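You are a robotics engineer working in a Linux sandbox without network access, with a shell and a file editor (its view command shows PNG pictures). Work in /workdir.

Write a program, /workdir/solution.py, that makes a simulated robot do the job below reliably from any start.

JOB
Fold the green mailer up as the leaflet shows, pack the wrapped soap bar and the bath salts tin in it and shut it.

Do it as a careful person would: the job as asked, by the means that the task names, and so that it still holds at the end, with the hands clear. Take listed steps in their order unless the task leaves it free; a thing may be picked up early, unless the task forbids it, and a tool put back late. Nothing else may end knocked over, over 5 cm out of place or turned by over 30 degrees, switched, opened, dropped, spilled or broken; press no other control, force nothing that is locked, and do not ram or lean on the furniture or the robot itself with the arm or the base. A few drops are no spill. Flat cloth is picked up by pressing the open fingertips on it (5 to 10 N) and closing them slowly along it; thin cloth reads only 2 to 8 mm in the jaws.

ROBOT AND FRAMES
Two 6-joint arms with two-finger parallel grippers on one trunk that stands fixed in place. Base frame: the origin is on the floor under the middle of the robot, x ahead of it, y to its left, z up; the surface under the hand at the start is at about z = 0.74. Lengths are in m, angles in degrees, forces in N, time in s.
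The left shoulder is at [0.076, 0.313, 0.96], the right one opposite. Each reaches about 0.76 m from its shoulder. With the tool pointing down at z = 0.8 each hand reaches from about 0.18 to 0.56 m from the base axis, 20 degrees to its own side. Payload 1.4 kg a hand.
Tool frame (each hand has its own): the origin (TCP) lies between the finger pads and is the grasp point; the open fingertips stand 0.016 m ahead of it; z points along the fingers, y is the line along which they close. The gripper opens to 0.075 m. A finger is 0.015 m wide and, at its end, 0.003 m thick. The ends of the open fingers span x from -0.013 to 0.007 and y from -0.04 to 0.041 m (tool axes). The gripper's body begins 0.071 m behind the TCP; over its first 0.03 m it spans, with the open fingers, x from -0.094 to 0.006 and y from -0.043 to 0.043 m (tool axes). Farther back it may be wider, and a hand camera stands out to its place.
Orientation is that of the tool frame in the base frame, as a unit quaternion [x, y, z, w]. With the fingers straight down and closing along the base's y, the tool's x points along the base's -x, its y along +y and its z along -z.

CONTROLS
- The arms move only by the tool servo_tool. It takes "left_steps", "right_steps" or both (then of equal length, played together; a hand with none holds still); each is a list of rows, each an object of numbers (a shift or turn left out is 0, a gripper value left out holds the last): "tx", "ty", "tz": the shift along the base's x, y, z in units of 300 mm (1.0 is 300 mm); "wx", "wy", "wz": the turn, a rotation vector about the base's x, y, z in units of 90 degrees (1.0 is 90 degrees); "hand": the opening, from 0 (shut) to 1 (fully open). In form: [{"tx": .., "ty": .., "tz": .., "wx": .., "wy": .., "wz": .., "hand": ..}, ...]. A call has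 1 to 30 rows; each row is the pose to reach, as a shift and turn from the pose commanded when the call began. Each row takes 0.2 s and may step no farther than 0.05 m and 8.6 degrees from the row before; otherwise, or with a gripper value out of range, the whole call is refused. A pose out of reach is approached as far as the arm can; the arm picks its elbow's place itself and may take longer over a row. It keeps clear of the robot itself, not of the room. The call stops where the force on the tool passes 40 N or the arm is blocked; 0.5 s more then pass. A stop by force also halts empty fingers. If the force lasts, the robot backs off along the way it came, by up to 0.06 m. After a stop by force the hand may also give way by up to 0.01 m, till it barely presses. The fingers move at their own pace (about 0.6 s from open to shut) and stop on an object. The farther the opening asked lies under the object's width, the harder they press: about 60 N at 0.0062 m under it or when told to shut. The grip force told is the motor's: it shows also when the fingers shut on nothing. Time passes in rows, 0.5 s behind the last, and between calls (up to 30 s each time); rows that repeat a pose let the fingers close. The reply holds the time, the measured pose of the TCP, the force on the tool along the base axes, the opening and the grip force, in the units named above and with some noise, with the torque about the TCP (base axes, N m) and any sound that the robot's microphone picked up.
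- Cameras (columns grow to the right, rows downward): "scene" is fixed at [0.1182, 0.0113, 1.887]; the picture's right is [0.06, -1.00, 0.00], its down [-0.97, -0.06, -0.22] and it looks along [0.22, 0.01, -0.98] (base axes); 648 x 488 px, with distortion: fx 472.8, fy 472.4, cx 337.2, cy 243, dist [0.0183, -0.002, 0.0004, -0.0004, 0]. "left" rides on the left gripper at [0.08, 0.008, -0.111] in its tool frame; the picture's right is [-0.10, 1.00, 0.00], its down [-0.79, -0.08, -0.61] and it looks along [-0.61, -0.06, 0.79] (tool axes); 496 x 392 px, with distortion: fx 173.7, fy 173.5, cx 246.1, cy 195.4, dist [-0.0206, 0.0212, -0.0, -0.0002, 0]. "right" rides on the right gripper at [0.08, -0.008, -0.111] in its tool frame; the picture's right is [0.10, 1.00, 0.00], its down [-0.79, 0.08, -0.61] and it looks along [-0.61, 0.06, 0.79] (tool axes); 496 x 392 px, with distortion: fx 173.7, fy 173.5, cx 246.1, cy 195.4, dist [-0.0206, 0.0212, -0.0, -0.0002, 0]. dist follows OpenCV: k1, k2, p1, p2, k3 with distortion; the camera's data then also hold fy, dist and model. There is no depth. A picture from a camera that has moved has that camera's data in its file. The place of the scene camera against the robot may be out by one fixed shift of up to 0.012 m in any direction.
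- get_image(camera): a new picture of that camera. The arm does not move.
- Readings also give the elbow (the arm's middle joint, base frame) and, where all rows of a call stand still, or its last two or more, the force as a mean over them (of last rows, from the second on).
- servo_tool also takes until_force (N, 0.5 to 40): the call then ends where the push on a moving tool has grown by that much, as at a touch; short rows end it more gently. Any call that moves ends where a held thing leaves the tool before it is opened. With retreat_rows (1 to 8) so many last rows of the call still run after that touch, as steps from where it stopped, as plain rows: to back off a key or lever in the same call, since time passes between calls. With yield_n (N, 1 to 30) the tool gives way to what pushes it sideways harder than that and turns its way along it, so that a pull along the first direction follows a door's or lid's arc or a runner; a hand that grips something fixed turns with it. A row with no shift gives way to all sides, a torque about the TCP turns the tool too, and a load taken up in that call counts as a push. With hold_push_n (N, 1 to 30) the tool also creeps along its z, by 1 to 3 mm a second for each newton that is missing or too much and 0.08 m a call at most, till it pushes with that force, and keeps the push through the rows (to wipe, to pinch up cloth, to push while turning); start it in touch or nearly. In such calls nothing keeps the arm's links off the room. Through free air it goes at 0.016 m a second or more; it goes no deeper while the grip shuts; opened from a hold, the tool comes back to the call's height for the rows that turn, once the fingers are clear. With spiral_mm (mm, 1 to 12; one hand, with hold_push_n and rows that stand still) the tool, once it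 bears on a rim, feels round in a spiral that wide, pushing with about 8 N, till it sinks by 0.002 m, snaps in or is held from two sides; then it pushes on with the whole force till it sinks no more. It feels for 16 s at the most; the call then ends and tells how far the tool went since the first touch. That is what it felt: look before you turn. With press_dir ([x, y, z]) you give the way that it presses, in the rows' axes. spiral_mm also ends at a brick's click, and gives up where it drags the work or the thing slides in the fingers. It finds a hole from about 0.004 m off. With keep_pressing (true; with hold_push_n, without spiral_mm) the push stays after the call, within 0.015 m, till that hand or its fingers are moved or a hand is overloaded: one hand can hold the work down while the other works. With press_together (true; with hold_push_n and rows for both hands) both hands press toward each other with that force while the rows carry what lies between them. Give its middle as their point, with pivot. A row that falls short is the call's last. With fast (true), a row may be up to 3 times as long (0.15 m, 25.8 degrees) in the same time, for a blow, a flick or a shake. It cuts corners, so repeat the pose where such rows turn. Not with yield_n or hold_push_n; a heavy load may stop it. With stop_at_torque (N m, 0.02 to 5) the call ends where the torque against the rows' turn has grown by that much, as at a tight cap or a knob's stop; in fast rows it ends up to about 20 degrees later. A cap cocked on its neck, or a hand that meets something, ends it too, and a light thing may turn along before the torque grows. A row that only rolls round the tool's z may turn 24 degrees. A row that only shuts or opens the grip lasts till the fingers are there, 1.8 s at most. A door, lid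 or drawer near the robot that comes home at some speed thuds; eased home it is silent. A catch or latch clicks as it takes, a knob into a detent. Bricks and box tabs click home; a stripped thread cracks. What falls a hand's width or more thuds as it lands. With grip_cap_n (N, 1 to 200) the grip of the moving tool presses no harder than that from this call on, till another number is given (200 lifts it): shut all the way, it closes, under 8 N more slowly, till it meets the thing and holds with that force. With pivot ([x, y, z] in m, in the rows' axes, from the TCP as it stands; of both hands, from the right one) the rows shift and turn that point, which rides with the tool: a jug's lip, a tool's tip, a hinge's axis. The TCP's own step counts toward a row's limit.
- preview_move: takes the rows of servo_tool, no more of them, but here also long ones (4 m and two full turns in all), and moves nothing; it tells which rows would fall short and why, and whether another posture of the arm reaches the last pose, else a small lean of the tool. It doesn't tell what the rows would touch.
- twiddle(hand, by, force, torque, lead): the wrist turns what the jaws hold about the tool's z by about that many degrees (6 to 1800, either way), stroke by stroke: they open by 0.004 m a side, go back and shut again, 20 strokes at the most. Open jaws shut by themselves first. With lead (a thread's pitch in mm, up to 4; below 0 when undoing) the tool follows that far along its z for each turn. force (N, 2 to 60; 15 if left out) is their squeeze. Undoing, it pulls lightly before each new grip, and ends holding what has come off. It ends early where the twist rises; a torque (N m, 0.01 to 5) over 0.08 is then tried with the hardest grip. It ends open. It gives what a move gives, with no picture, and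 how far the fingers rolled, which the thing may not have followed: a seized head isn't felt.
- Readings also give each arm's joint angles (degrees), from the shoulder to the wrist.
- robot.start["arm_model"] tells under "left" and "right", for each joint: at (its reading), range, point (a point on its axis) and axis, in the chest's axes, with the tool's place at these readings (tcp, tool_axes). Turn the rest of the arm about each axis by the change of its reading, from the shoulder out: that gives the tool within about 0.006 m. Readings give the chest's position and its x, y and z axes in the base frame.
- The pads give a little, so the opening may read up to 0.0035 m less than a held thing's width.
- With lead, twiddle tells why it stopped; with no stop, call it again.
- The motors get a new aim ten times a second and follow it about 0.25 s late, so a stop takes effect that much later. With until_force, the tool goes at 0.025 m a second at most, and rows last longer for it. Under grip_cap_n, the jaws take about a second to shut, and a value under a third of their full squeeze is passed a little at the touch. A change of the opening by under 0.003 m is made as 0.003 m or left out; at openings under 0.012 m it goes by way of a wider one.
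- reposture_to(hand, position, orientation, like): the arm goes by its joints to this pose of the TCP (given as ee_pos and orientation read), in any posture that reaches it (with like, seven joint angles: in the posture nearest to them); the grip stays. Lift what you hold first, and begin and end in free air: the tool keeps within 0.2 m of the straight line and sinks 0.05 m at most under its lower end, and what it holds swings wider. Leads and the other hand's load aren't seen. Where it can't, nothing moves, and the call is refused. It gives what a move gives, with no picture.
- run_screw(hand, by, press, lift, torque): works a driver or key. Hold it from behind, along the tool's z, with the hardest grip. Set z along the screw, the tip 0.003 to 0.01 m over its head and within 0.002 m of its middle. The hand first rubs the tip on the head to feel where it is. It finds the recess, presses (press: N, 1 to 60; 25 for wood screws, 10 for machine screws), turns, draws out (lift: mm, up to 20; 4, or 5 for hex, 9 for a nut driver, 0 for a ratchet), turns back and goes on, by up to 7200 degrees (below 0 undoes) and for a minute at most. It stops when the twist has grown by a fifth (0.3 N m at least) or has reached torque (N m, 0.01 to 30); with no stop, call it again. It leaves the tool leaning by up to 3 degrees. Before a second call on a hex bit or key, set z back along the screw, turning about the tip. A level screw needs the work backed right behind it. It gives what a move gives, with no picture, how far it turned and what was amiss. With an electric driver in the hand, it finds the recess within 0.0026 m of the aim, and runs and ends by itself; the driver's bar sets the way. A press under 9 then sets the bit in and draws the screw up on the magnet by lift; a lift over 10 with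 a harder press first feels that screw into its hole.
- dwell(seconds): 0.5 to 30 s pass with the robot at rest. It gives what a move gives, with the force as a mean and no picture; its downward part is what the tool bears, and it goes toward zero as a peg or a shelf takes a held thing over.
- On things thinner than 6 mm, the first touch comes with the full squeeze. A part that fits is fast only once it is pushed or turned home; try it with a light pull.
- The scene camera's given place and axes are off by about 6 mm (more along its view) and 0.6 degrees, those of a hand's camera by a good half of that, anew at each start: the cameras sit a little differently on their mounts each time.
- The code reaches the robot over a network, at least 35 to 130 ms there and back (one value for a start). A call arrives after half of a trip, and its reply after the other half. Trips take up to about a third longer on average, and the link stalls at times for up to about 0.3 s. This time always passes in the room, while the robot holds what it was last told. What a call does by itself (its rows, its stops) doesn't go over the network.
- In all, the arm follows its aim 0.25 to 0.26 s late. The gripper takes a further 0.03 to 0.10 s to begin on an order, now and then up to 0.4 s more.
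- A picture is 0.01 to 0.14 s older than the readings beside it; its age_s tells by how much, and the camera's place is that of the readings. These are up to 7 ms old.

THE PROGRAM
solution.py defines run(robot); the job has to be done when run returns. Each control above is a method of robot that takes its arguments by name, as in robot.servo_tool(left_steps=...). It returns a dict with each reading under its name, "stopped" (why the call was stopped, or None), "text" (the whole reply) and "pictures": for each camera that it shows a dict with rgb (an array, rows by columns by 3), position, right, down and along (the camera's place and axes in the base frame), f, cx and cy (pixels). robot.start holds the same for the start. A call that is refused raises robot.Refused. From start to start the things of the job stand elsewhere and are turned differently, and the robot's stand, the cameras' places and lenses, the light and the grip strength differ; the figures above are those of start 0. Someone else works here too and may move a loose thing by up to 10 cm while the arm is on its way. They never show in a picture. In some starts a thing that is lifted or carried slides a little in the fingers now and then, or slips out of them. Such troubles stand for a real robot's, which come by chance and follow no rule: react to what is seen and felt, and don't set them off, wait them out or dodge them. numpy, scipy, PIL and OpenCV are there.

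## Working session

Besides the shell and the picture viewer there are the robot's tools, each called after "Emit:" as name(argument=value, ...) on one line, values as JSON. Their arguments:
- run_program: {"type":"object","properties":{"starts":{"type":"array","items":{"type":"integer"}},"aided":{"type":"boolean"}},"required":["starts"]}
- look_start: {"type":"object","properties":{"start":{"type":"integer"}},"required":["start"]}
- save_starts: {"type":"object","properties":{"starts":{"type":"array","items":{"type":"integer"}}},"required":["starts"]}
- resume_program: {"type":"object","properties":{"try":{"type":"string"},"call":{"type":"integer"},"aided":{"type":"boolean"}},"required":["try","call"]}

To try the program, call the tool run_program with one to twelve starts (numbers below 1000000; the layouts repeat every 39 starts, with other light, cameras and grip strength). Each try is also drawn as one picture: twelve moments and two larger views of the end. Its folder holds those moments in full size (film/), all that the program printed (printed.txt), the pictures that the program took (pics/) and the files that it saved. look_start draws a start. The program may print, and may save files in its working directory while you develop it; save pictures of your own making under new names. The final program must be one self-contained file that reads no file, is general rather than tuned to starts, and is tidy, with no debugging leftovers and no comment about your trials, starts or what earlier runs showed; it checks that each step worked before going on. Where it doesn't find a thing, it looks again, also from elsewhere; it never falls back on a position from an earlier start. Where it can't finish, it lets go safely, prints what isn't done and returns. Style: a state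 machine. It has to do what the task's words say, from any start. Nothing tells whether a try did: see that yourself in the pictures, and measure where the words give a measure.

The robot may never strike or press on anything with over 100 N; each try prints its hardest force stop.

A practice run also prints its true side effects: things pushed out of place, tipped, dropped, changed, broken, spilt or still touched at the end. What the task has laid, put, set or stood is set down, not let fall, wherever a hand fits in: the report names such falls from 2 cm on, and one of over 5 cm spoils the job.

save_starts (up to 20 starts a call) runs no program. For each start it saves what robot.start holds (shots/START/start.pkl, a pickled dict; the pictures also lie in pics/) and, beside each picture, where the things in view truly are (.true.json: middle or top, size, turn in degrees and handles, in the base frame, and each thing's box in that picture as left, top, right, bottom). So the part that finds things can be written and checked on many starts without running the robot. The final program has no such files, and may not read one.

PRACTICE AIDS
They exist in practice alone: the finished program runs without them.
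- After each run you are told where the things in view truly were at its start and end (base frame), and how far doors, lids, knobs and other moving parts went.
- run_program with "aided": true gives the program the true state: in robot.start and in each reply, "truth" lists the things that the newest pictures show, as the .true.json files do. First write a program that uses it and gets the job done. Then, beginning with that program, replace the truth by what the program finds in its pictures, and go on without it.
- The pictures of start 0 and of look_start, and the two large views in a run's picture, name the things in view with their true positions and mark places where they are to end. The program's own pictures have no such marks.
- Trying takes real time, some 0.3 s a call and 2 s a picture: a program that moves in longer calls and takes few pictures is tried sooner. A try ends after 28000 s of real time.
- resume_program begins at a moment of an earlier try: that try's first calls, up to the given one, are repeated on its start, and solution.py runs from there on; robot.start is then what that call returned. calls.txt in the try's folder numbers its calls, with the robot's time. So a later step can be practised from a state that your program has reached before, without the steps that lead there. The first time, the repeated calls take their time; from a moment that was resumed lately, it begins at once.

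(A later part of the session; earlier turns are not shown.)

```bash
cd /workdir && cat src/j_lid.py src/k_move.py
```

```text
    # ------------------------------------------------------------ the lid's flaps

    def on_tuck(self, lid, tuck, grip, out=0.0, askew=0.0, **more):
        """The key at which the left hand has the tuck flap's left end between its fingers."""
        box, slant = self.box.folded(lid=lid, tuck=tuck), 15
        R = box.panels['tuck'].R @ ry(askew) @ aim((cos(slant), -sin(slant), 0), (0, -1, 0))
        return Key(box.at(-58, 249, 0, 'tuck') - R[:, 2] * out / 1000, R, grip, **more)

    def fold_tuck(self, end=112):
        """Takes the tuck flap by its end and rolls it over."""
        self.pin(RIGHT, 'side')
        lid, tuck, key = self.box.angles['lid'], self.box.angles['tuck'], self.on_tuck
        self.go(LEFT, [key(lid + 12, tuck - 12, 0.06, 90, 22), key(lid + 4, tuck, 0.06, 45, 18),
                       key(lid + 4, tuck, 0.06, 0, 8, speed=0.06), key(lid + 5, tuck, 0.03)])
        self.go(LEFT, key(lid + 5, tuck, 0.0, wait=5), squeeze=40)
        self.peek(LEFT, 'tuck gripped')
        self.go(LEFT, [key(np.interp(a, (60, end), (lid + 5, 66 - end)), a, 0.0) for a in steps(tuck, end, 10)],
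                speed=0.08)
        self.peek(LEFT, 'tuck over')
        self.rig.wait(2)
        rest = SET * (end - YIELD)
        self.go(LEFT, [key(np.interp(a, (rest, end), (lid, 66 - end)), a, 0.0) for a in steps(end, rest, 10)], speed=0.08)
        self.go(LEFT, [key(lid, rest, 0.03, wait=2, speed=0.08), key(lid, rest, 0.03, 45, speed=0.08),
                       key(lid + 8, rest, 0.03, 80, 15), self.ready(LEFT)])
        self.see(tuck=(58, 30), lid=(lid, 15))

    def at_wing(self, s, out, front, opening, **more):
        """The key at which the foremost fingertip stands this far (mm) out from the wing's crease and before the lid."""
        box, slant = self.box, 5
        R = box.panels['lid'].R @ ry(-s * 15) @ aim((-s * cos(slant), -sin(slant), 0), (0, -1, 0))
        across = R[:, 1] * np.sign(R[:, 1] @ box.way(0, 0, 1, 'lid'))
        return Key(box.at(s * (82.6 + out), 173, front, 'lid') - across * opening / 2000, R, opening / 1000, **more)

    def fold_wing(self, s, gap=21, hold=6):
        """Sweeps a wing round with one finger, the other passing behind the lid, and pinches it over."""
        self.pin(-s, 'side' if s == LEFT else 'wing')
        rest, lid = self.box.angles['wing' + LETTER[s]], self.box.angles['lid']

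        def key(*a, **more):
            return self.at_wing(s, *a, **more)

        behind = 53 * sin(rest) - 20
        self.go(s, [key(110, behind + 40, 10), key(85, behind, 10), key(42, behind, 10, speed=0.08)])
        sweep = [key(42 * cos(a) + 2, 42 * sin(a) + np.interp(a, (0, 20, 45, 75, 100), (-2, 8, 10, 3, 0)),
                     np.interp(a, (20, 75), (10, 56))) for a in steps(rest, 105, 15)]
        self.go(s, sweep, speed=0.06)
        self.peek(s, 'swept')
        self.go(s, [key(-24, 32, 48), key(-31, 22, 34)], speed=0.05, squeeze=20)
        self.peek(s, 'under')
        self.go(s, key(-36, gap - 10, gap, wait=2), speed=0.04)
        self.peek(s, 'pinched')
        self.rig.wait(hold)
        self.go(s, [key(-30, 24, 36), key(-12, 38, 50), key(12, 40, 50), key(70, 50, 50)], speed=0.08)
        self.go(s, self.ready(s))
        self.see(lid=(lid - 3, 15), **{'wing' + LETTER[s]: (92, 30)})

    # ------------------------------------------------------------ shutting

    def on_lid(self, lid, force, gap=0.0, reach=95, drag=0.0, **more):
        """The key at which the left hand's shut fingers hold the lid at this angle by its outer face."""
        box, R = self.box.folded(lid=lid), self.axes(LEFT, (42, np.interp(lid, (-35, 0), (12, 0)), 0))
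        gap += box.pierced('lid', Pose(box.at(0, 118 + reach, 0, 'lid'), R)(FINGERS))
        return Key(box.at(0, 118 + reach, -gap, 'lid'), R, 0.0, force * box.way(0, -drag, 1, 'lid'), **more)

    def crease_lid(self):
        """Swings the lid down, its wings going inside, while the other hand keeps the mailer from sliding."""
        self.unpin()
        lid, lean = self.box.angles['lid'], (38, 23, 100)

        def swing(first, last):
            return [self.on_lid(a, np.interp(a, (lid, 10), (0, 1)), 0, np.interp(a, (0, 85), (98, 75)), np.interp(a, (0, 25), (0, 1)))
                    for a in steps(first, last, 10)]

        behind = self.on_lid(lid, 0, 12)
        self.rig.move(left=[self.key(LEFT, 160, 100, 200, (42, 10, 0)),
                            Key(behind.pose.t + self.box.way(-0.06, 0.01, 0.05), behind.pose.R), behind],
                      right=[self.key(RIGHT, 60, -100, 100, lean), self.key(RIGHT, -8, -78, 38, lean), self.key(RIGHT, -8, -60, 36, lean)])
        self.peek(-1, 'behind')
        self.rig.move(speed=0.06, left=swing(lid, 30), right=self.key(RIGHT, -8, -60, 36, lean, push=self.box.way(0, 0.6)))
        self.peek(-1, '30')
        self.go(RIGHT, [self.key(RIGHT, -8, -75, 36, lean), self.key(RIGHT, 90, -90, 90, lean), self.ready(RIGHT)])
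        self.peek(-1, 'alone')
        self.go(LEFT, swing(30, 74), speed=0.06)
        self.peek(-1, '74')
        self.rig.wait(3)
        back = [self.on_lid(a, 0.5, 0, 75) for a in (60, 45, 30, 22)]
        self.go(LEFT, [*back, self.raised(back[-1], 0.05), self.ready(LEFT)], speed=0.08)
        self.see(lid=(42, 25))

    def astride(self, lid, tuck, force, gap=0.0, **more):
        """The key at which the right hand has one fingertip on the tuck flap and the other on or over the lid."""
        box, opening = self.box.folded(lid=lid, tuck=tuck), 0.046
        across = box.way(0, cos(ASTRIDE[1]), sin(ASTRIDE[1]))
        reach = ((opening - 0.003) * -across @ box.way(0, 0, 1, 'lid')) / sin(tuck)
        tip = box.at(0, 227.3 + (38 if tuck < 95 else min(42, 1000 * reach)), -1 - gap, 'tuck')
        return Key(tip + across * opening / 2, self.axes(RIGHT, ASTRIDE), opening, force * box.way(0, 0, 1, 'tuck'), **more)

    def over_lid(self, lid, force, gap=0.0, **more):
        """The key at which the rear finger of the open right hand holds the lid down."""
        box, opening = self.box.folded(lid=lid), 0.072
        across = box.way(0, cos(ASTRIDE[1]), sin(ASTRIDE[1]))
        return Key(box.at(0, 186, -2 - gap, 'lid') - across * opening / 2, self.axes(RIGHT, ASTRIDE), opening,
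                   force * box.way(0, 0, 1, 'lid'), **more)

    def tuck_in(self):
        """With the left hand behind the mailer, the right one bends the tuck flap in and takes the lid down."""
        lid, tuck, lean = self.box.angles['lid'], self.box.angles['tuck'], (48, 0, 90)
        self.go(LEFT, [self.key(LEFT, 140, 110, 100, lean), self.key(LEFT, -50, 116, 40, lean), self.key(LEFT, -60, 112, 8, lean),
                     self.key(LEFT, -60, 90, 4, lean, speed=0.04), self.key(LEFT, -60, 90, 2, lean, push=-6 * UP)])
        start = self.astride(lid, tuck, 0, 12)
        self.go(RIGHT, [self.backed(start, 0.06), start])
        self.peek(1, 'at tuck')
        self.go(RIGHT, [self.astride(lid, tuck + 15, 0.8), self.astride(min(lid, 44), 90, 1.6), self.astride(44, 114, 2.2)],
                speed=0.04)
        self.peek(1, 'bent')
        self.go(RIGHT, [self.astride(56, 115, 2.1), self.astride(65, 112, 1.8)], speed=0.04)
        self.peek(1, 'entered')
        self.go(RIGHT, [self.over_lid(68, 0.8, wait=2), self.over_lid(78, 1.5), self.over_lid(90, 3), self.over_lid(91, 6)],
                speed=0.04)
        self.peek(1, 'down')
        self.rig.wait(6)
        self.go(RIGHT, [*self.let_up(RIGHT), self.over_lid(90, 0, 70), self.ready(RIGHT)])
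        self.go(LEFT, [*self.let_up(LEFT), self.key(LEFT, -45, 115, 40, lean), self.key(LEFT, 60, 110, 150, lean), self.ready(LEFT)])
        self.see(lid=(91, 45), tuck=(88, 35))

    # ------------------------------------------------------------ sliding the mailer

    def stop_toward(self, goal):
        """Where to slide the mailer next, on a way to the goal that keeps it off what stands at the back."""
        now, rim = self.box.pose, self.box.pose.inverse()(self.box.rim()[0][::3])

        def cost(a, b):
            step = b.minus(a)
            nearness = [max(0, 0.02 - self.table.clearance(a.nudged(step * k)(rim))) for k in np.linspace(0.1, 1, 10)]
            return 0.01 + gap(a, b) * (1 + 200 * sum(nearness))

        stops = [Pose(a.t + vec(dx, dy, 0), b.R) for a in (now, goal) for b in (now, goal)
                 for dx in (0, -0.03, -0.06) for dy in (0, 0.05) if a.t[0] + dx > max(0.29, self.table.near + 0.05)]
        stop = min((s for s in stops if gap(now, s) > 0.025), key=lambda s: cost(now, s) + cost(s, goal), default=goal)
        step = (stop if cost(now, stop) + cost(stop, goal) < cost(now, goal) else goal).minus(now)
        return now.nudged(step / max(1, np.linalg.norm(step[:3]) / 0.12, abs(step[5]) / np.radians(30)))

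    def drag(self, goal, force=7.0):
        """Slides the blank to this pose with a fingertip of each hand pressed on it; tells whether there was a hold."""
        box, step = self.box, goal.minus(self.box.pose)
        flat = max(map(abs, box.angles.values())) < 7
        poses = [box.pose.nudged(step * k) for k in np.linspace(0, 1, 4)]
        options = {s: [] for s in HAND}
        for s, spot in itertools.product(HAND, DRAG_SPOTS if flat else DRAG_SPOTS[:2]):
            track = np.array([pose(mm(*spot, 2)) for pose in poses])
            for R in [hand_axes(s * 40, out) for out in (4, 20, -12)] if flat else \
                    [self.axes(s, lean) for lean in ((10, 0, 45), (18, 0, 80), (18, 25, 45))]:
                slack = self.slack([(HAND[s], Key(point, R, push=-force * UP)) for point in track])
                options[s].append((min(12, slack), track, R))
        pairs = [(min(a[0], b[0]) + 15 * min((a[1] - b[1])[:, 1].min(), 0.34), a, b)
                 for a in options[LEFT] for b in options[RIGHT]
                 if (a[1] - b[1])[:, 1].min() > 0.22 and min(a[0], b[0]) > 3]
        if not pairs:
            return False
        holds = dict(zip(SIDES, max(pairs, key=lambda pair: pair[0])[1:]))
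        self.rig.move(squeeze=40, **{name: [Key(track[0] + 0.07 * UP, R, 0.0), Key(track[0] + 0.014 * UP, R, speed=0.1),
                                            Key(track[0], R, speed=0.025), Key(track[0], R, push=-force * UP, wait=1)]
                                     for name, (_, track, R) in holds.items()})
        for name in SIDES: rep(self, name, 'down')
        self.rig.move(speed=0.07, **{name: [Key(point + self.rig.tip(name).t - track[0] + 0.001 * UP, R,
                                                push=force * (0.3 * unit(track[-1] - track[0]) - UP)) for point in track]
                                     for name, (_, track, R) in holds.items()})
        for name in SIDES:
            rep(self, name, 'dragged')
            self.rig.trim(name, np.eye(3)[:2], 0.004, 0.03)
        for name in SIDES: rep(self, name, 'trimmed')
        self.rig.move(**{name: [*self.let_up(s), self.raised(self.rig.here(name), 0.09)] for s, name in HAND.items()})
        self.see(goal)
        return True

    def tow(self, goal):
        """Slides the half-made mailer to this pose by its front wall."""
        box, s = self.box, LEFT if self.box.pose.t[1] > -0.02 else RIGHT
        R, step = self.axes(s, (15, 94 - box.angles['front'], 90)), goal.minus(box.pose)
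        hold = Key(box.at(s * 36, -98, 0, 'front'), R, 0.036, speed=0.06)
        held = [box.pose.nudged(step * k) @ box.pose.inverse() @ hold.pose for k in np.linspace(0, 1, 4)]
        self.go(s, [self.backed(hold, 0.07), hold])
        self.go(s, Key(hold.pose.t, R, 0.0, wait=5), squeeze=40)
        self.go(s, [*[Key(pose.t + 0.003 * UP, pose.R) for pose in held], Key(held[-1].t, held[-1].R)], speed=0.06)
        self.rig.trim(HAND[s], np.eye(3)[:2], 0.003)
        free = Key(held[-1].t, held[-1].R, 0.036, wait=3)
        self.box = Mailer(goal, box.angles)
        self.go(s, [free, self.backed(free, 0.07), self.ready(s)])
        self.see(goal)

    def bring(self, goal, slack):
        """Slides the mailer, stroke by stroke, till it is near the goal and has about as much slack as there."""
        self.unpin()
        enough = min(slack(goal), 9) - 2.5
        for _ in range(12):
            left = gap(self.box.pose, goal)
            if left < 0.007 or left < 0.02 and slack(self.box.pose) > enough:
                break
            stop = self.stop_toward(goal)
            if self.box.angles['front'] > 65:
                self.tow(stop)
            elif not any(self.drag(self.box.pose.nudged(stop.minus(self.box.pose) * k)) for k in (1, 0.5, 0.25)):
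                raise Trouble('there is no hold to slide the blank by')
        if gap(self.box.pose, goal) > 0.03:
            raise Trouble('the mailer does not slide to its place')
        self.rig.move(**{name: self.ready(s) for s, name in HAND.items()})
        self.see()

    # ------------------------------------------------------------ the soap and the tin

    def best_heading(self, s, point, headings, tilt):
        """Of these headings of the hand at a point on the table: the best one's slack, and that heading."""
        def slack(yaw):
            return self.slack([(HAND[s], Key(point + z * UP, hand_axes(yaw, tilt))) for z in (0.005, 0.07)])
        return max(((min(slack(yaw), 14), yaw) for yaw in headings), key=lambda pair: pair[0])

    def grasp_for(self, thing, tilt):
        """The slack and the heading of the best grasp of a thing with the fingers tilted so."""
        s, point = thing.side, thing.pose.t
        outward = heading(point - self.rig.arms[HAND[s]].points[0])
        if thing.round:
            return self.best_heading(s, point, [outward + s * a for a in (0, 25, -25, 50, 75, 100)], tilt)
        along = wrap(2 * (heading(thing.pose.R[:, 0]) - outward)) / 2
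        return self.best_heading(s, point, [outward + along, outward + along - np.copysign(180, along)], tilt)

    def search(self, thing):
        """Finds a thing anew, looking from one place after another."""
        name, side = HAND[thing.side], -thing.side
        views = [self.rig.look(camera) for camera in ('scene', *SIDES)]
        for x, y, z, yaw in LOOKOUTS:
            if thing.find(views):
                return
            self.rig.move(**{name: Key((x, side * y, z), hand_axes(side * yaw, 10), OPENING)})
            views = [self.rig.look(name), self.rig.look('scene')]
        if not thing.find(views):
            raise Trouble(f'the {thing.name} is nowhere to be seen')

    def hover(self, thing, R):
        """Looks at a thing from close by; tells whether it still lies about where it lay."""
        s = thing.side
        over = thing.pose.t + np.interp(-R[2, 2], (0.75, 0.9), (0.16, 0.085)) * UP - 0.02 * R[:, 2]
        back = unit((self.rig.arms[HAND[s]].points[0] - over) * (1, 1, 0))
        keys = [Key(over + back * d, R, OPENING) for d in np.arange(0, 0.17, 0.02)]
        self.go(s, next((key for key in keys if self.slack([(HAND[s], key)]) > 3), keys[-1]), speed=0.2, settle=2)
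        score, pose = thing.fit([self.rig.look(HAND[s])], thing.pose.t, 0.024, 0.06)
        note('hover', thing.name, round(score, 2), pose.minus(thing.pose))
        same = score > 0.3 and abs(pose.R[:, 0] @ thing.pose.R[:, 0]) > cos(20)
        if score > 0.3:
            thing.pose = pose
        else:
            self.search(thing)
        return same

    def pick(self, thing, yaw, tilt):
        """Takes hold of a thing, and gives the heading that the hand then has."""
        s, before = thing.side, thing.pose
        if not self.hover(thing, hand_axes(yaw, tilt)):
            raise Moved(f'the {thing.name} had been moved')
        yaw += wrap(2 * np.degrees(thing.pose.minus(before)[5])) / 2
        hold = Key(thing.pose.t + 0.0055 * UP, hand_axes(yaw, tilt), OPENING, speed=0.05)
        self.go(s, [self.raised(hold, 0.05), self.raised(hold, 0.028), hold])
        self.go(s, Key(hold.pose.t, hold.pose.R, 0.0, wait=7), squeeze=20)
        self.check_grip(thing)
        return yaw

    def check_grip(self, thing):
        if abs(self.rig.width(HAND[thing.side]) - thing.width + 0.001) > 0.004:
            raise Moved(f'the {thing.name} is not in the fingers')

    def set_down(self, thing, point, R):
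        """Lowers the held thing till it stands, and lets go of it."""
        s, foot, opening = thing.side, point + 0.0055 * UP, thing.width + 0.008
        self.go(s, [Key(foot + 0.01 * UP, R, speed=0.08), Key(foot, R, push=-2 * UP, speed=0.03, wait=1)])
        self.check_grip(thing)
        self.go(s, [Key(foot, R, opening, wait=3), Key(foot + 0.09 * UP, R, opening, speed=0.08)])
        thing.pose = Pose(vec(*point[:2], TABLE), rz(0 if thing.round else heading(R[:, 1]) - 90))

    def draw_near(self, thing, toward):
        """Slides a thing that is too far to grasp with the shut fingertips on its top."""
        s = thing.side
        outward = heading(thing.pose.t - self.rig.arms[HAND[s]].points[0])
        for tilt in (44, 52, 60):
            R = hand_axes(outward, tilt) @ rz(-s * 90)
            if self.slack([(HAND[s], Key(thing.pose.t + z * UP, R)) for z in (0.02, 0.07)]) > 10:
                break
        if not self.hover(thing, hand_axes(outward, 42)):
            raise Moved(f'the {thing.name} had been moved')
        top, shift = thing.pose.t + (thing.HEIGHT + 0.003) * UP, 0.13 * unit(toward - thing.pose.t)
        self.go(s, [Key(top + 0.05 * UP, R, 0.0), Key(top + 0.01 * UP, R), Key(top, R, push=-5 * UP, speed=0.03, wait=1),
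                    Key(top + shift, R, push=10 * shift - 5 * UP, speed=0.06), Key(top + shift + 0.07 * UP, R)], squeeze=40)
        self.search(thing)

    def put_aside(self, thing):
        """Takes a thing to its own side of the table, where it is out of the way and easy to take."""
        s, spot = thing.side, self.spot_for(thing)
        for tilt in (20, 35, 5, -10):
            (here, yaw), (there, end) = self.grasp_for(thing, tilt), self.best_heading(s, spot, ASIDE_HEADINGS[s], tilt)
            if min(here, there) > 7:
                break
        else:
            return self.draw_near(thing, (spot + vec(0.45, -s * 0.2, TABLE)) / 2)
        yaw = self.pick(thing, yaw, tilt)
        start = thing.pose.t
        self.go(s, [Key(start + (spot - start) * k + 0.022 * UP, hand_axes(yaw + (end - yaw) * k, tilt), speed=speed)
                    for k, speed in ((0, 0.05), (0.33, 0.12), (0.67, 0.12), (1, 0.12))])
        self.set_down(thing, spot, hand_axes(end, tilt))
        self.hover(thing, hand_axes(end, tilt))

    def spot_for(self, thing):
        s = thing.side
        spots = [vec(max(x, self.table.near + 0.06), -s * 0.47, TABLE) for x in ASIDE_DEPTHS[s]]
        return max(spots, key=lambda spot: self.best_heading(s, spot, ASIDE_HEADINGS[s], 20)[0])

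    def packing_keys(self, thing):
        """The way of the hand that holds a thing, from beside the mailer to the thing's place in it."""
        x, y, turned = PACKED_AT[thing.name]
        point, R = self.box.at(x, y, CARD * 500), hand_axes(self.box.yaw + turned, 20)
        return [Key(self.box.at(thing.side * 170, 0, 100), R), Key(point + 0.09 * UP, R), Key(point + 0.0055 * UP, R)]

    def pack(self, thing):
        s = thing.side
        self.unpin()
        slack, yaw = self.grasp_for(thing, 20)
        if slack < 4:
            self.put_aside(thing)
            raise Moved(f'the {thing.name} lay awkwardly')
        yaw = self.pick(thing, yaw, 20)
        beside, over, down = self.packing_keys(thing)
        end, lifted = yaw + wrap(heading(over.pose.R[:, 1]) - 90 - yaw), thing.pose.t + 0.03 * UP
        self.go(s, [Key(lifted, hand_axes(yaw, 20), speed=0.06),
                    Key((lifted + beside.pose.t) / 2, hand_axes((yaw + end) / 2, 20)), beside, over], speed=0.12)
        self.check_grip(thing)
        self.rig.trim(HAND[s], np.eye(3)[:2], 0.002)
        self.set_down(thing, down.pose.t - 0.0055 * UP, down.pose.R)
        score, thing.pose = thing.fit([self.rig.look(HAND[s])], thing.pose.t, 0.024)
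        note('packed', thing.name, round(score, 2), self.box.pose.inverse()(thing.pose.t))
        self.go(s, [beside, self.ready(s)])
        self.see()
        if score < 0.25:
            self.search(thing)

    def holds(self, thing):
        """Whether the thing lies in the mailer."""
        x, y, _ = np.abs(self.box.pose.inverse()(thing.outline())).max(0)
        return x < 0.09 and y < 0.06
```

```bash
cd /workdir && cat src/l_plan.py src/m_machine.py src/e_model.py
```

```text
    # ------------------------------------------------------------ room to work

    def slack(self, keys, points=np.empty((0, 3)), enough=-90.0):
        """The least room that these (hand, key) pairs and these points leave; the search ends below enough.

        It is counted in degrees to the joints' ends, and in steps of 3 mm to the table's edge and to what stands
        at the back.
        """
        balls = np.vstack([key.pose(HAND_BALLS[:, :3]) for _, key in keys] + [points])
        radii = np.r_[np.tile(HAND_BALLS[:, 3], len(keys)), np.zeros(len(points))]
        edge = min((key.pose.t[0] for _, key in keys if key.push[2] < -2), default=1.0) - self.table.near
        least = min(self.table.clearance(balls, radii), edge) / 0.003
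        angles = {name: arm.rest for name, arm in self.rig.arms.items()}
        for name, key in keys:
            if least < enough:
                break
            angles[name], room = self.rig.arms[name].angles_for(key.pose, angles[name])
            least = min(least, room)
        return least

    def rehearse(self, steps):
        """Gives the slack that these steps would have, as a function of the mailer's pose."""
        actor, back = Rehearsal(self), self.box.pose.inverse()
        points = [self.box.rim()[0][::3]]
        for step in steps:
            step.act(actor)
            points.append(actor.box.rim()[0][::3])
        keys, points = actor.rig.noted, np.vstack(points)

        def slack(pose, enough=-90.0):
            shift = pose @ back
            return self.slack([(name, Key(shift(key.pose.t), shift.R @ key.pose.R, push=key.push)) for name, key in keys],
                              shift(points), enough)
        return slack

    def place_for(self, steps, later):
        """The pose nearest to the usual one in which the mailer leaves room for these steps.

        A pose not much farther off that will do for the later steps too is preferred.
        """
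        places = [pose for pose in PLACES if pose.t[0] > self.table.near + 0.05]
        alone, both = self.rehearse(steps), self.rehearse(steps + later)
        for margin in (9, 6, 3):
            best = next((pose for pose in places if alone(pose, margin) >= margin), None)
            if best:
                return next((pose for pose in places if gap(pose, HOME) < gap(best, HOME) + 0.04
                             and both(pose, margin) >= margin), best)
        raise Trouble('there is no room on the table for the next step')


class StandIn:
    """Takes the rig's place in a rehearsal: notes the keys and moves nothing."""

    def __init__(self, rig):
        self.keys, self.clicks, self.noted = dict(rig.keys), 0, []

    def move(self, speed=None, settle=None, squeeze=None, **paths):
        for name, path in paths.items():
            path = path if isinstance(path, list) else [path]
            self.noted += [(name, key) for key in path]
            self.keys[name] = path[-1]

    def tip(self, name):
        return self.keys[name].pose

    def trim(self, *_, **__):
        pass

    def wait(self, _):
        pass


class Rehearsal(Job):
    """Goes through steps in thought, each with the result that is expected of it."""

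    def __init__(self, job):
        self.rig, self.box, self.things, self.pinned = StandIn(job.rig), job.box, job.things, None
        self.loose = set()

    def see(self, pose=None, **angles):
        self.box = self.box.folded(**{name: expected for name, (expected, _) in angles.items()})

    def peek(self, *_):
        pass

    def pack(self, thing):
        self.unpin()
        self.go(thing.side, self.packing_keys(thing))


# ---------------------------------------------------------------- the order of work

class Step:
    """One step: what it is for, how it is done, and how it shows that it is done."""

    def __init__(self, purpose, act, done, tries=3):
        self.purpose, self.act, self.done, self.tries = purpose, act, done, tries


def bent(least, *panels):
    return lambda job: sum(job.box.angles[panel] for panel in panels) >= least


def ear_step(s, wall):
    return Step(f'fold the {HAND[s]} ears in', lambda job: job.fold_ear(s, wall), bent(68, ear_name(s, wall)))


def side_steps(s):
    outer, top, inner = (name + LETTER[s] for name in ('outer', 'top', 'inner'))
    return [Step('stand the front wall upright', lambda job: job.touch_up(s, 'front'), bent(82, 'front')),
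            Step('stand the back wall upright', lambda job: job.touch_up(s, 'back'), bent(82, 'back')),
            Step(f'lift the {HAND[s]} flap', lambda job: job.lift_flap(s), bent(10, top, inner), 5),
            Step(f'roll the {HAND[s]} wall in', lambda job: job.roll_side(s), bent(255, outer, top, inner))]


def wing_step(s):
    return Step(f'fold the {HAND[s]} wing', lambda job: job.fold_wing(s), bent(84, 'wing' + LETTER[s]))


def packing_step(name):
    return Step(f'pack the {name}', lambda job: job.pack(job.things[name]), lambda job: job.holds(job.things[name]), 6)


STAGES = [       # the steps of one stage are done with the mailer in one place
    [Step('lift the front wall', lambda job: job.lift_front(), bent(8, 'front'), 5)],
    [Step('lift the lid', lambda job: job.lift_lid(), bent(13, 'back', 'lid'), 5),
     Step('fold the back wall up', lambda job: job.fold_back_wall(), bent(70, 'back'))],
    [Step('fold the front wall up', lambda job: job.fold_front_wall(), bent(70, 'front')),
     *[ear_step(s, wall) for s in (LEFT, RIGHT) for wall in ('back', 'front')], *side_steps(RIGHT), *side_steps(LEFT)],
    [Step('fold the tuck flap', lambda job: job.fold_tuck(), bent(42, 'tuck')), wing_step(LEFT), wing_step(RIGHT)],
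    [packing_step('soap'), packing_step('tin'),
     Step('crease the lid', lambda job: job.crease_lid(), bent(28, 'lid')),
     Step('shut the lid', lambda job: job.tuck_in(), bent(86, 'lid'))]]


class Machine:
    """The state machine.  Each state is a method that gives the next state."""

    def __init__(self, job):
        self.job = job
        self.stages = [list(stage) for stage in STAGES]
        self.placed = False
        self.tries = self.troubles = 0

    def run(self):
        state = self.survey
        while state:
            try:
                state = state()
            except Trouble as trouble:
                note('TROUBLE', trouble)
                self.troubles += 1
                self.reason = str(trouble)
                state = self.recover if self.troubles < 15 else self.give_up

    def survey(self):
        self.job.survey()
        return self.clear

    def clear(self):
        """Gets the soap and the tin out of the way of the folding."""
        job = self.job
        for thing in job.things.values():
            for _ in range(4):
                if not job.aside(thing):
                    job.put_aside(thing)
            if not job.aside(thing):
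                raise Trouble(f'the {thing.name} stays in the way')
            job.park(HAND[thing.side])
        job.see(job.box.pose)
        self.cleared = True
        return self.choose

    def choose(self):
        """Strikes the steps that are done off the list."""
        while self.stages and self.stages[0][0].done(self.job):
            self.stages[0].pop(0)
            self.tries = 0
            if not self.stages[0]:
                self.stages.pop(0)
                self.placed = False
        if not self.stages:
            return self.finish
        if self.tries >= self.stages[0][0].tries:
            self.reason = 'it did not work in several tries'
            return self.give_up
        return self.place

    def place(self):
        """Slides the mailer to where there is room for the stage, unless it stands well enough."""
        job, stage = self.job, self.stages[0]
        cramped = job.rehearse(stage[:1])(job.box.pose) < 3
        if cramped or not self.placed:
            goal = job.place_for(stage, sum(self.stages[1:2], []))
            note('PLACE', goal.t, heading(goal.R[:, 0]), 'cramped', cramped, 'gap', gap(job.box.pose, goal))
            if cramped or gap(job.box.pose, goal) > 0.025:
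                job.bring(goal, job.rehearse(stage))
        self.placed = True
        return self.work

    def work(self):
        self.tries += 1
        note('STEP', self.stages[0][0].purpose, self.tries)
        save(self.job, machine=self)
        self.stages[0][0].act(self.job)
        return self.choose

    def recover(self):
        self.job.withdraw()
        if self.job.table is None:
            return self.survey
        self.job.see(self.job.box.pose)
        for thing in self.job.things.values():
            if not self.job.holds(thing):
                self.job.search(thing)
        return self.choose if getattr(self, 'cleared', False) else self.clear

    def finish(self):
        self.job.unpin()
        self.job.park()
        print('Done: the mailer is folded, packed and shut.')

    def give_up(self):
        print(f'Not done: {", ".join(dict.fromkeys(step.purpose for stage in self.stages for step in stage))} '
              f'({self.reason}).')
        note('GIVE UP', self.reason)
        self.job.withdraw()


# ---------------------------------------------------------------- the mailer's shape

def _panels():
    """The flat blank in mm, x to the right and y toward the lid.

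    For each panel: the panel it hangs on, a point of its crease, the crease's axis, its outline.
    """
    ear = [(88.4, 58.5), (137, 58.5), (139.5, 61), (139.5, 101), (115, 114.5), (88.4, 116.5)]
    notch = [(-10.5, -117.6), (-7.4, -110.2), (0, -107.1), (7.4, -110.2), (10.5, -117.6)]
    corner = [(77.7, 227.3), (77.7, 263), (76, 271.5), (71.2, 279), (64, 283.8), (55.5, 285.5)]
    panels = {
        'base': (None, None, None, [(-90.8, -56), (90.8, -56), (90.8, 56), (-90.8, 56)]),
        'front': ('base', (0, -56), (-1, 0), [(-88.4, -56), (-88.4, -117.6), *notch, (88.4, -117.6), (88.4, -56)]),
        'back': ('base', (0, 56), (1, 0), [(-88.4, 56), (88.4, 56), (88.4, 118), (-88.4, 118)]),
        'lid': ('back', (0, 118), (1, 0), [(-82.6, 118), (82.6, 118), (82.6, 227.3), (-82.6, 227.3)]),
        'tuck': ('lid', (0, 227.3), (1, 0), corner + [(-x, y) for x, y in corner[::-1]])}
    for side, s in (('R', 1), ('L', -1)):
        for name, parent, x, outline in (
                ('outer', 'base', 90.8, [(90.8, -56), (152.8, -56), (152.8, 56), (90.8, 56)]),
                ('top', 'outer' + side, 152.8, [(152.8, -53.6), (157.6, -53.6), (157.6, 53.6), (152.8, 53.6)]),
                ('inner', 'top' + side, 157.6, [(157.6, -53.6), (217, -50.5), (217, 50.5), (157.6, 53.6)]),
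                ('earF', 'front', 88.4, [(x, -y) for x, y in ear[::-1]]),
                ('earB', 'back', 88.4, ear),
                ('wing', 'lid', 82.6, [(82.6, 122), (95, 124), (110, 134), (124, 150), (135.5, 167), (135.5, 204),
                                       (82.6, 223.5)])):
            panels[name + side] = (parent, (s * x, 0), (0, -s), [(s * a, b) for a, b in outline[::s]])
    return panels


PANELS = _panels()
NAMES = list(PANELS)
OUTLINE = {name: np.array([mm(x, y, 0) for x, y in panel[3]]) for name, panel in PANELS.items()}


def _along(outline, step):
    """Points along an outline, and its direction at each."""
    points, ways = [], []
    for a, b in zip(outline, np.roll(outline, -1, 0)):
        count = max(1, int(np.linalg.norm(b - a) / step))
        points += [a + (b - a) * (k + 0.5) / count for k in range(count)]
        ways += [unit(b - a)] * count
    return np.array(points), np.array(ways)


_RIMS = [_along(OUTLINE[name], 0.005) for name in NAMES]
RIM, RIM_WAY = (np.vstack(part) for part in zip(*_RIMS))
RIM_PANEL = np.concatenate([np.full(len(points), i) for i, (points, _) in enumerate(_RIMS)])
FINE_OUTLINE = {name: np.array([a + (b - a) * k / 4 for a, b in zip(Q, np.roll(Q, -1, 0)) for k in range(4)])
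                for name, Q in OUTLINE.items()}


def _flat_map():
    numbers = np.full((640, 640), -1, np.int16)
    for i, name in enumerate(NAMES):
        cv2.fillPoly(numbers, [np.round((OUTLINE[name][:, :2] * 1000 + 320) * 16).astype(np.int32)], i, shift=4)
    return numbers


def panel_at(points, numbers=_flat_map()):
    """The number of the panel at each of these points of the flat blank, or -1."""
    cells = np.clip(points[..., :2] * 1000 + 320.5, 0, 639).astype(int)
    return numbers[cells[..., 1], cells[..., 0]]


def lineage(name):
    """A panel and those that it hangs on."""
    return [name] + lineage(PANELS[name][0]) if name else []


RIM_CUT = panel_at(RIM + 0.0018 * np.cross(RIM_WAY, UP)) < 0            # cut edges, as against creases
RIM_HANGS_ON = np.array([[crease in lineage(name) for crease in NAMES] for name in NAMES])[RIM_PANEL]


class Mailer:
    """The mailer's pose and the angle of each crease, in degrees from flat."""

    def __init__(self, pose, angles=None):
        self.pose = pose
        self.angles = {name: 0.0 for name in NAMES[1:]} | (angles or {})
        self.panels = {'base': pose}
        for name, (parent, point, axis, _) in list(PANELS.items())[1:]:
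            R, point = turn((*axis, 0), self.angles[name]), mm(*point, 0)
            self.panels[name] = self.panels[parent] @ Pose(point - R @ point, R)
        self.R = np.array([panel.R for panel in self.panels.values()])
        self.t = np.array([panel.t for panel in self.panels.values()])

    @staticmethod
    def lying(x, y, yaw, angles=None):
        return Mailer(Pose((x, y, TABLE + CARD / 2), rz(yaw)), angles)

    @property
    def yaw(self):
        return heading(self.pose.R[:, 0])

    def folded(self, **angles):
        return Mailer(self.pose, self.angles | angles)

    def at(self, x, y, z=0.0, panel='base'):
        """The place of a point given in mm in a panel's flat coordinates."""
        return self.panels[panel](mm(x, y, z))

    def way(self, x, y, z=0.0, panel='base'):
        return self.panels[panel].R @ vec(x, y, z)

    def outlines(self):
        return [self.panels[name](OUTLINE[name]) for name in NAMES]

    def pierced(self, panel, points):
        """How far (mm) these points reach through a panel from its outer face."""
        local = self.panels[panel].inverse()(points)
        hull = cv2.convexHull(OUTLINE[panel][:, :2].astype(np.float32))[:, 0]
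        edge, to = np.roll(hull, -1, 0) - hull, local[:, None, :2] - hull
        within = (edge[:, 0] * to[..., 1] >= edge[:, 1] * to[..., 0]).all(1)
        return 1000 * (local[within, 2].max(initial=0) + CARD / 2)

    def rim(self, chosen=slice(None)):
        """Points along all outlines, and the outlines' direction there."""
        R, t = self.R[RIM_PANEL[chosen]], self.t[RIM_PANEL[chosen]]
        return np.einsum('nij,nj->ni', R, RIM[chosen]) + t, np.einsum('nij,nj->ni', R, RIM_WAY[chosen])

    def hides(self, points, eye):
        """Which of these points a panel hides from the eye."""
        local, eye = (points - self.t[:, None]) @ self.R, (eye - self.t[:, None]) @ self.R
        beyond = local[..., 2] * np.sign(eye[..., 2]) < -0.7 * CARD
        crossing = eye + (local - eye) * (eye[..., 2] / np.where(beyond, eye[..., 2] - local[..., 2], 1))[..., None]
        return (beyond & (panel_at(crossing) == np.arange(len(NAMES))[:, None])).any(0)

    def silhouette(self, view):
        mask = np.zeros((view.h, view.w), np.uint8)
        for name in NAMES:
            points = (view.pose.inverse() @ self.panels[name])(FINE_OUTLINE[name])
            points = points[points[:, 2] > 0.01]
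            if len(points) > 2:
                cv2.fillPoly(mask, [np.round(view.lens(points) * 16).astype(np.int32)], 1, shift=4)
        return mask
```

```bash
cd /workdir && cat exp/dev.py exp/ops.py exp/all.py mk.py lg last
```

```text
import pickle, builtins, base64, time, zlib
np.set_printoptions(precision=4, suppress=True, linewidth=220)
def note(*a):
    with open('log.txt','a') as f: builtins.print(*a,file=f)
TNAME={'front wall':'front','back wall':'back','lid':'lid','tuck flap':'tuck'}
for _s,_n in (('right','R'),('left','L')):
    for _a,_b in (('outer wall','outer'),('wall top','top'),('inner wall','inner'),('front ear','earF'),('back ear','earB'),('lid wing','wing')): TNAME[f'{_s} {_a}']=_b+_n
class Spy:
    """dev: counts calls, keeps the truth"""
    def __init__(s,robot,start=None,n=0): s.r=robot; s.start=start or robot.start; s.n=n; s.truth={}; s.fresh={}; s.Refused=robot.Refused
    def __getattr__(s,k):
        if k.startswith('__') or k=='r': raise AttributeError(k)
        def f(**kw):
            out=getattr(s.r,k)(**kw); s.n+=1
            if k=='servo_tool':
                s.fresh={}
                for l in out['text'].split('\n'):
                    if not l.startswith(('clock','left_','right_','chest','left joints','right joints','stops so far')): note('   TEXT',s.n,l)
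            for t in out.get('truth',[]) if k=='get_image' else []:
                n=t['name'].replace('green mailer ',''); n=TNAME.get(n,n); s.truth[n]=t; s.fresh[n]=t; s.__dict__.setdefault('all',{})[n]=t
            return out
        return f
    def __getstate__(s): return {k:v for k,v in s.__dict__.items() if k not in('r','Refused')}
    def __setstate__(s,d): s.__dict__.update(d)
def tstr(T):
    m=T.get('green mailer'); s=f"M {m['centre']} yaw {m['yaw']} tilt {m['tilt']} " if m else ''
    return s+' '.join(f"{k}={T[k]['now']:.0f}" for k in NAMES if k in T and abs(T[k]['now'])>=0.5)
def tell(job,tag='',cams=('scene',)):
    vs=[job.rig.look(c) for c in cams]; note(f'[{job.rig.robot.n}]',tag,tstr(job.rig.robot.fresh)); return vs
def rep(job,name,tag=''):
    rig=job.rig; e=rig.tip(name).minus(rig.keys[name].pose)
    loc=job.box.pose.inverse()(rig.tip(name).t)*1000 if job.box is not None else ''
    note(f'   [{rig.robot.n}]',tag,name,'tip',np.round(rig.tip(name).t,4),'box',np.round(loc,1),'err',np.round(e[:3]*1000,1),np.round(np.degrees(e[3:]),1),'F',rig.reply[name+'_ft_force'],'w',rig.width(name))
def true_box(job):
    T=job.rig.robot.truth; m=T['green mailer']
    return Mailer.lying(*m['centre'][:2],m['yaw'],{k:T[k]['now'] for k in NAMES[1:] if k in T})
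def _enc(o):
    if type(o).__name__ in ('Pose','Arm','Rig','Key','Mailer','Job','Spy','Table','Thing'):
        return {'__cls__':type(o).__name__,'d':{k:_enc(v) for k,v in (o.__getstate__() if isinstance(o,Spy) else o.__dict__).items() if k not in('start','views')}}
    if isinstance(o,dict): return {k:_enc(v) for k,v in o.items() if k not in('pictures',)}
    if isinstance(o,(list,tuple)): return type(o)(_enc(v) for v in o)
    return o
def _dec(o):
    if isinstance(o,dict) and '__cls__' in o:
        c=globals()[o['__cls__']]; x=c.__new__(c); x.__dict__.update({k:_dec(v) for k,v in o['d'].items()}); return x
    if isinstance(o,dict): return {k:_dec(v) for k,v in o.items()}
    if isinstance(o,(list,tuple)): return type(o)(_dec(v) for v in o)
    return o
def save(job,tag='',machine=None):
    if machine: job.progress=(len(machine.stages),len(machine.stages[0]),machine.tries-1)
    n=job.rig.robot.n; pickle.dump(_enc(job),open(f'state_{n}.pkl','wb')); note(f'SAVED call {n} t={job.rig.reply["clock"]}',tag)
def begin(robot):
    if STATE is None: return Job(Spy(robot))
    job=_dec(pickle.loads(zlib.decompress(base64.b64decode(STATE)))); job.__dict__.setdefault('loose',set()); job.rig.robot.r=robot; job.rig.robot.Refused=robot.Refused; return job
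_look=Rig.look
def vdump(v,job):
    d=dict(name=v.name,png=cv2.imencode('.png',v.rgb[...,::-1])[1].tobytes(),t=v.pose.t,R=v.pose.R,f=v.f,c=v.c,k=v.k,gains=job.rig.gains.get(v.name,1.0))
    return d
def machine_of(job):
    m=Machine(job)
    if hasattr(job,'progress'):
        a,b,m.tries=job.progress; m.stages=m.stages[len(m.stages)-a:]; m.stages[0]=m.stages[0][len(m.stages[0])-b:]; m.placed=m.cleared=True; m.survey=m.choose
    return m
def run(robot):
    job=begin(robot)
    try: main(job)
    except Exception:
        import traceback; note(traceback.format_exc())
    save(job,'end')
def true_pose(job):
    T=job.rig.robot.truth; m=T['green mailer']; F=job.rig.robot.fresh
    yaw=m['yaw']
    ax=[(F[k]['pivot'],mm(*p,0)) for k,p in (('outerL',(-90.8,0)),('outerR',(90.8,0))) if k in F]
    if len(ax)==2: yaw=(yaw+yaw+wrap(heading(np.subtract(ax[1][0],ax[0][0]))-yaw))/2
    return Mailer.lying(*m['centre'][:2],yaw).pose
def sync(job,tag='',cams=('scene',)):
    """dev: the box from the truth"""
    vs=tell(job,tag,cams); T=job.rig.robot.truth
    if not hasattr(job,'shift'): job.shift=job.box.pose@true_pose(job).inverse()
    job.box=Mailer(job.shift@true_pose(job),{k:T[k]['now'] for k in NAMES[1:] if k in T}); return vs
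PEEK=True
def _peek(job,s,tag):
    if PEEK: tell(job,'  . '+tag,(HAND[s],))
    rep(job,HAND[s],'' if PEEK else tag)
Job.peek=_peek
def _surveyed(job,views):
    T=job.rig.robot.truth
    note('table near',job.table.near,'far',np.round(job.table.far[40:-40:12],2))
    if 'green mailer' in T:
        job.shift=job.box.pose@true_pose(job).inverse(); note('shift',job.shift.minus(Pose()))
        for th,n in zip(job.things.values(),('wrapped soap bar','bath salts tin')):
            if n in T: note('  ',th.name,th.pose.t,'err',np.round((th.pose.t-job.shift(np.array(T[n]['centre'])))[:2]*1000,1))
    save(job,'surveyed')
Job.surveyed=_surveyed
_see0,_track0=Job.see,track
def _see(job,pose=None,**angles):
    global JOB
    JOB=job; job.__dict__.setdefault('loose',set()); job.rig.robot.all={}
    return _see0(job,pose,**angles)
Job.see=_see
def track(sights,before,pose,angles,touched):
    job=JOB; rig=job.rig; dump=[dict(vdump(s.view,job),doubt=(s.doubt[0],np.degrees(s.doubt[3]))) for s in sights]
    t0=time.process_time(); m,share=_track0(sights,before,pose,angles,touched); dt=time.process_time()-t0
    T=rig.robot.all; true=None; txt=''
    if 'green mailer' in T:
        tp=job.shift@true_pose(job); true=(tp.t,tp.R,{k:T[k]['now'] for k in NAMES[1:] if k in T},T['green mailer']['tilt'])
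        txt=f"err {np.round(m.pose.minus(tp)[[0,1,5]]*(1000,1000,57.3),1)} tilt {true[3]}"
    A=true[2] if true else {}
    ang=' '.join(f"{k}{'*'*(k in angles)}={m.angles[k]:.0f}"+(f"({m.angles[k]-A[k]:+.0f})" if k in A else '') for k in NAMES[1:] if k in touched or abs(A.get(k,m.angles[k])-m.angles[k])>3)
    note(f'[{rig.robot.n}] SEE {share:.2f} {dt:.1f}s at',np.round(m.pose.t[:2],3),round(m.yaw,1),'off',np.round(m.pose.minus(pose)[[0,1,5]]*(1000,1000,57.3),1),txt,ang)
    pickle.dump(dict(views=dump,before=(before.pose.t,before.pose.R,before.angles),true=true,got=(m.pose.t,m.pose.R,m.angles,share),
        pose=(pose.t,pose.R),angles=angles,touched=set(touched),pinned=job.pinned,
        things={n:(t.pose.t,t.pose.R) for n,t in job.things.items()},tips={h:(rig.tip(h).t,rig.tip(h).R,rig.width(h),rig.keys[h].push) for h in SIDES}),open(f'see_{rig.robot.n:04d}.pkl','wb'))
    return m,share
def fine(job,*names): note('     ',' '.join(f"{k}={job.rig.robot.truth[k]['now']}" for k in names))
def main(job):
    machine_of(job).run()
#!/usr/bin/env python3
"""mk.py exp.py [state.pkl] : builds a development solution.py"""
import sys,glob,base64,zlib,os
src=''.join(open(f).read() for f in sorted(glob.glob('/workdir/src/[a-y]_*.py')))
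st='None' if len(sys.argv)<3 else repr(base64.b64encode(zlib.compress(open(sys.argv[2],'rb').read())).decode())
ops=open('/workdir/exp/ops.py').read() if os.path.exists('/workdir/exp/ops.py') else ''
open('/workdir/solution.py','w').write(src+open('/workdir/exp/dev.py').read()+f'\nSTATE={st}\n'+ops+open(sys.argv[1]).read())
compile(open('/workdir/solution.py').read(),'solution.py','exec')
#!/bin/bash
# lg [width] [drop-regex] [start]: logs of the last run(s)
for d in $(ls -d /workdir/runs/* | grep "$(ls -d /workdir/runs/* | tail -1 | sed 's/_start.*//')" | grep "start${3:-.*}$"); do echo "== $d"; cat $d/log.txt | grep -v "stops so far\|^calibrated\|^ \[\|^ *-\?[0-9]\|^search\|^blank" | sed -E "s/ (${2:-zzz})=[-0-9]+//g; s/\(the readings are from.*//" | cut -c1-${1:-200}; done
#!/bin/bash
# last cols scale [glob] : montage of the last run's pictures
d=$(ls -d /workdir/runs/* | tail -1)
python3 /workdir/tmp/mont.py /workdir/tmp/m.png $1 $2 $(ls $d/pics/${3:-*}.png | tail -${4:-12})
```

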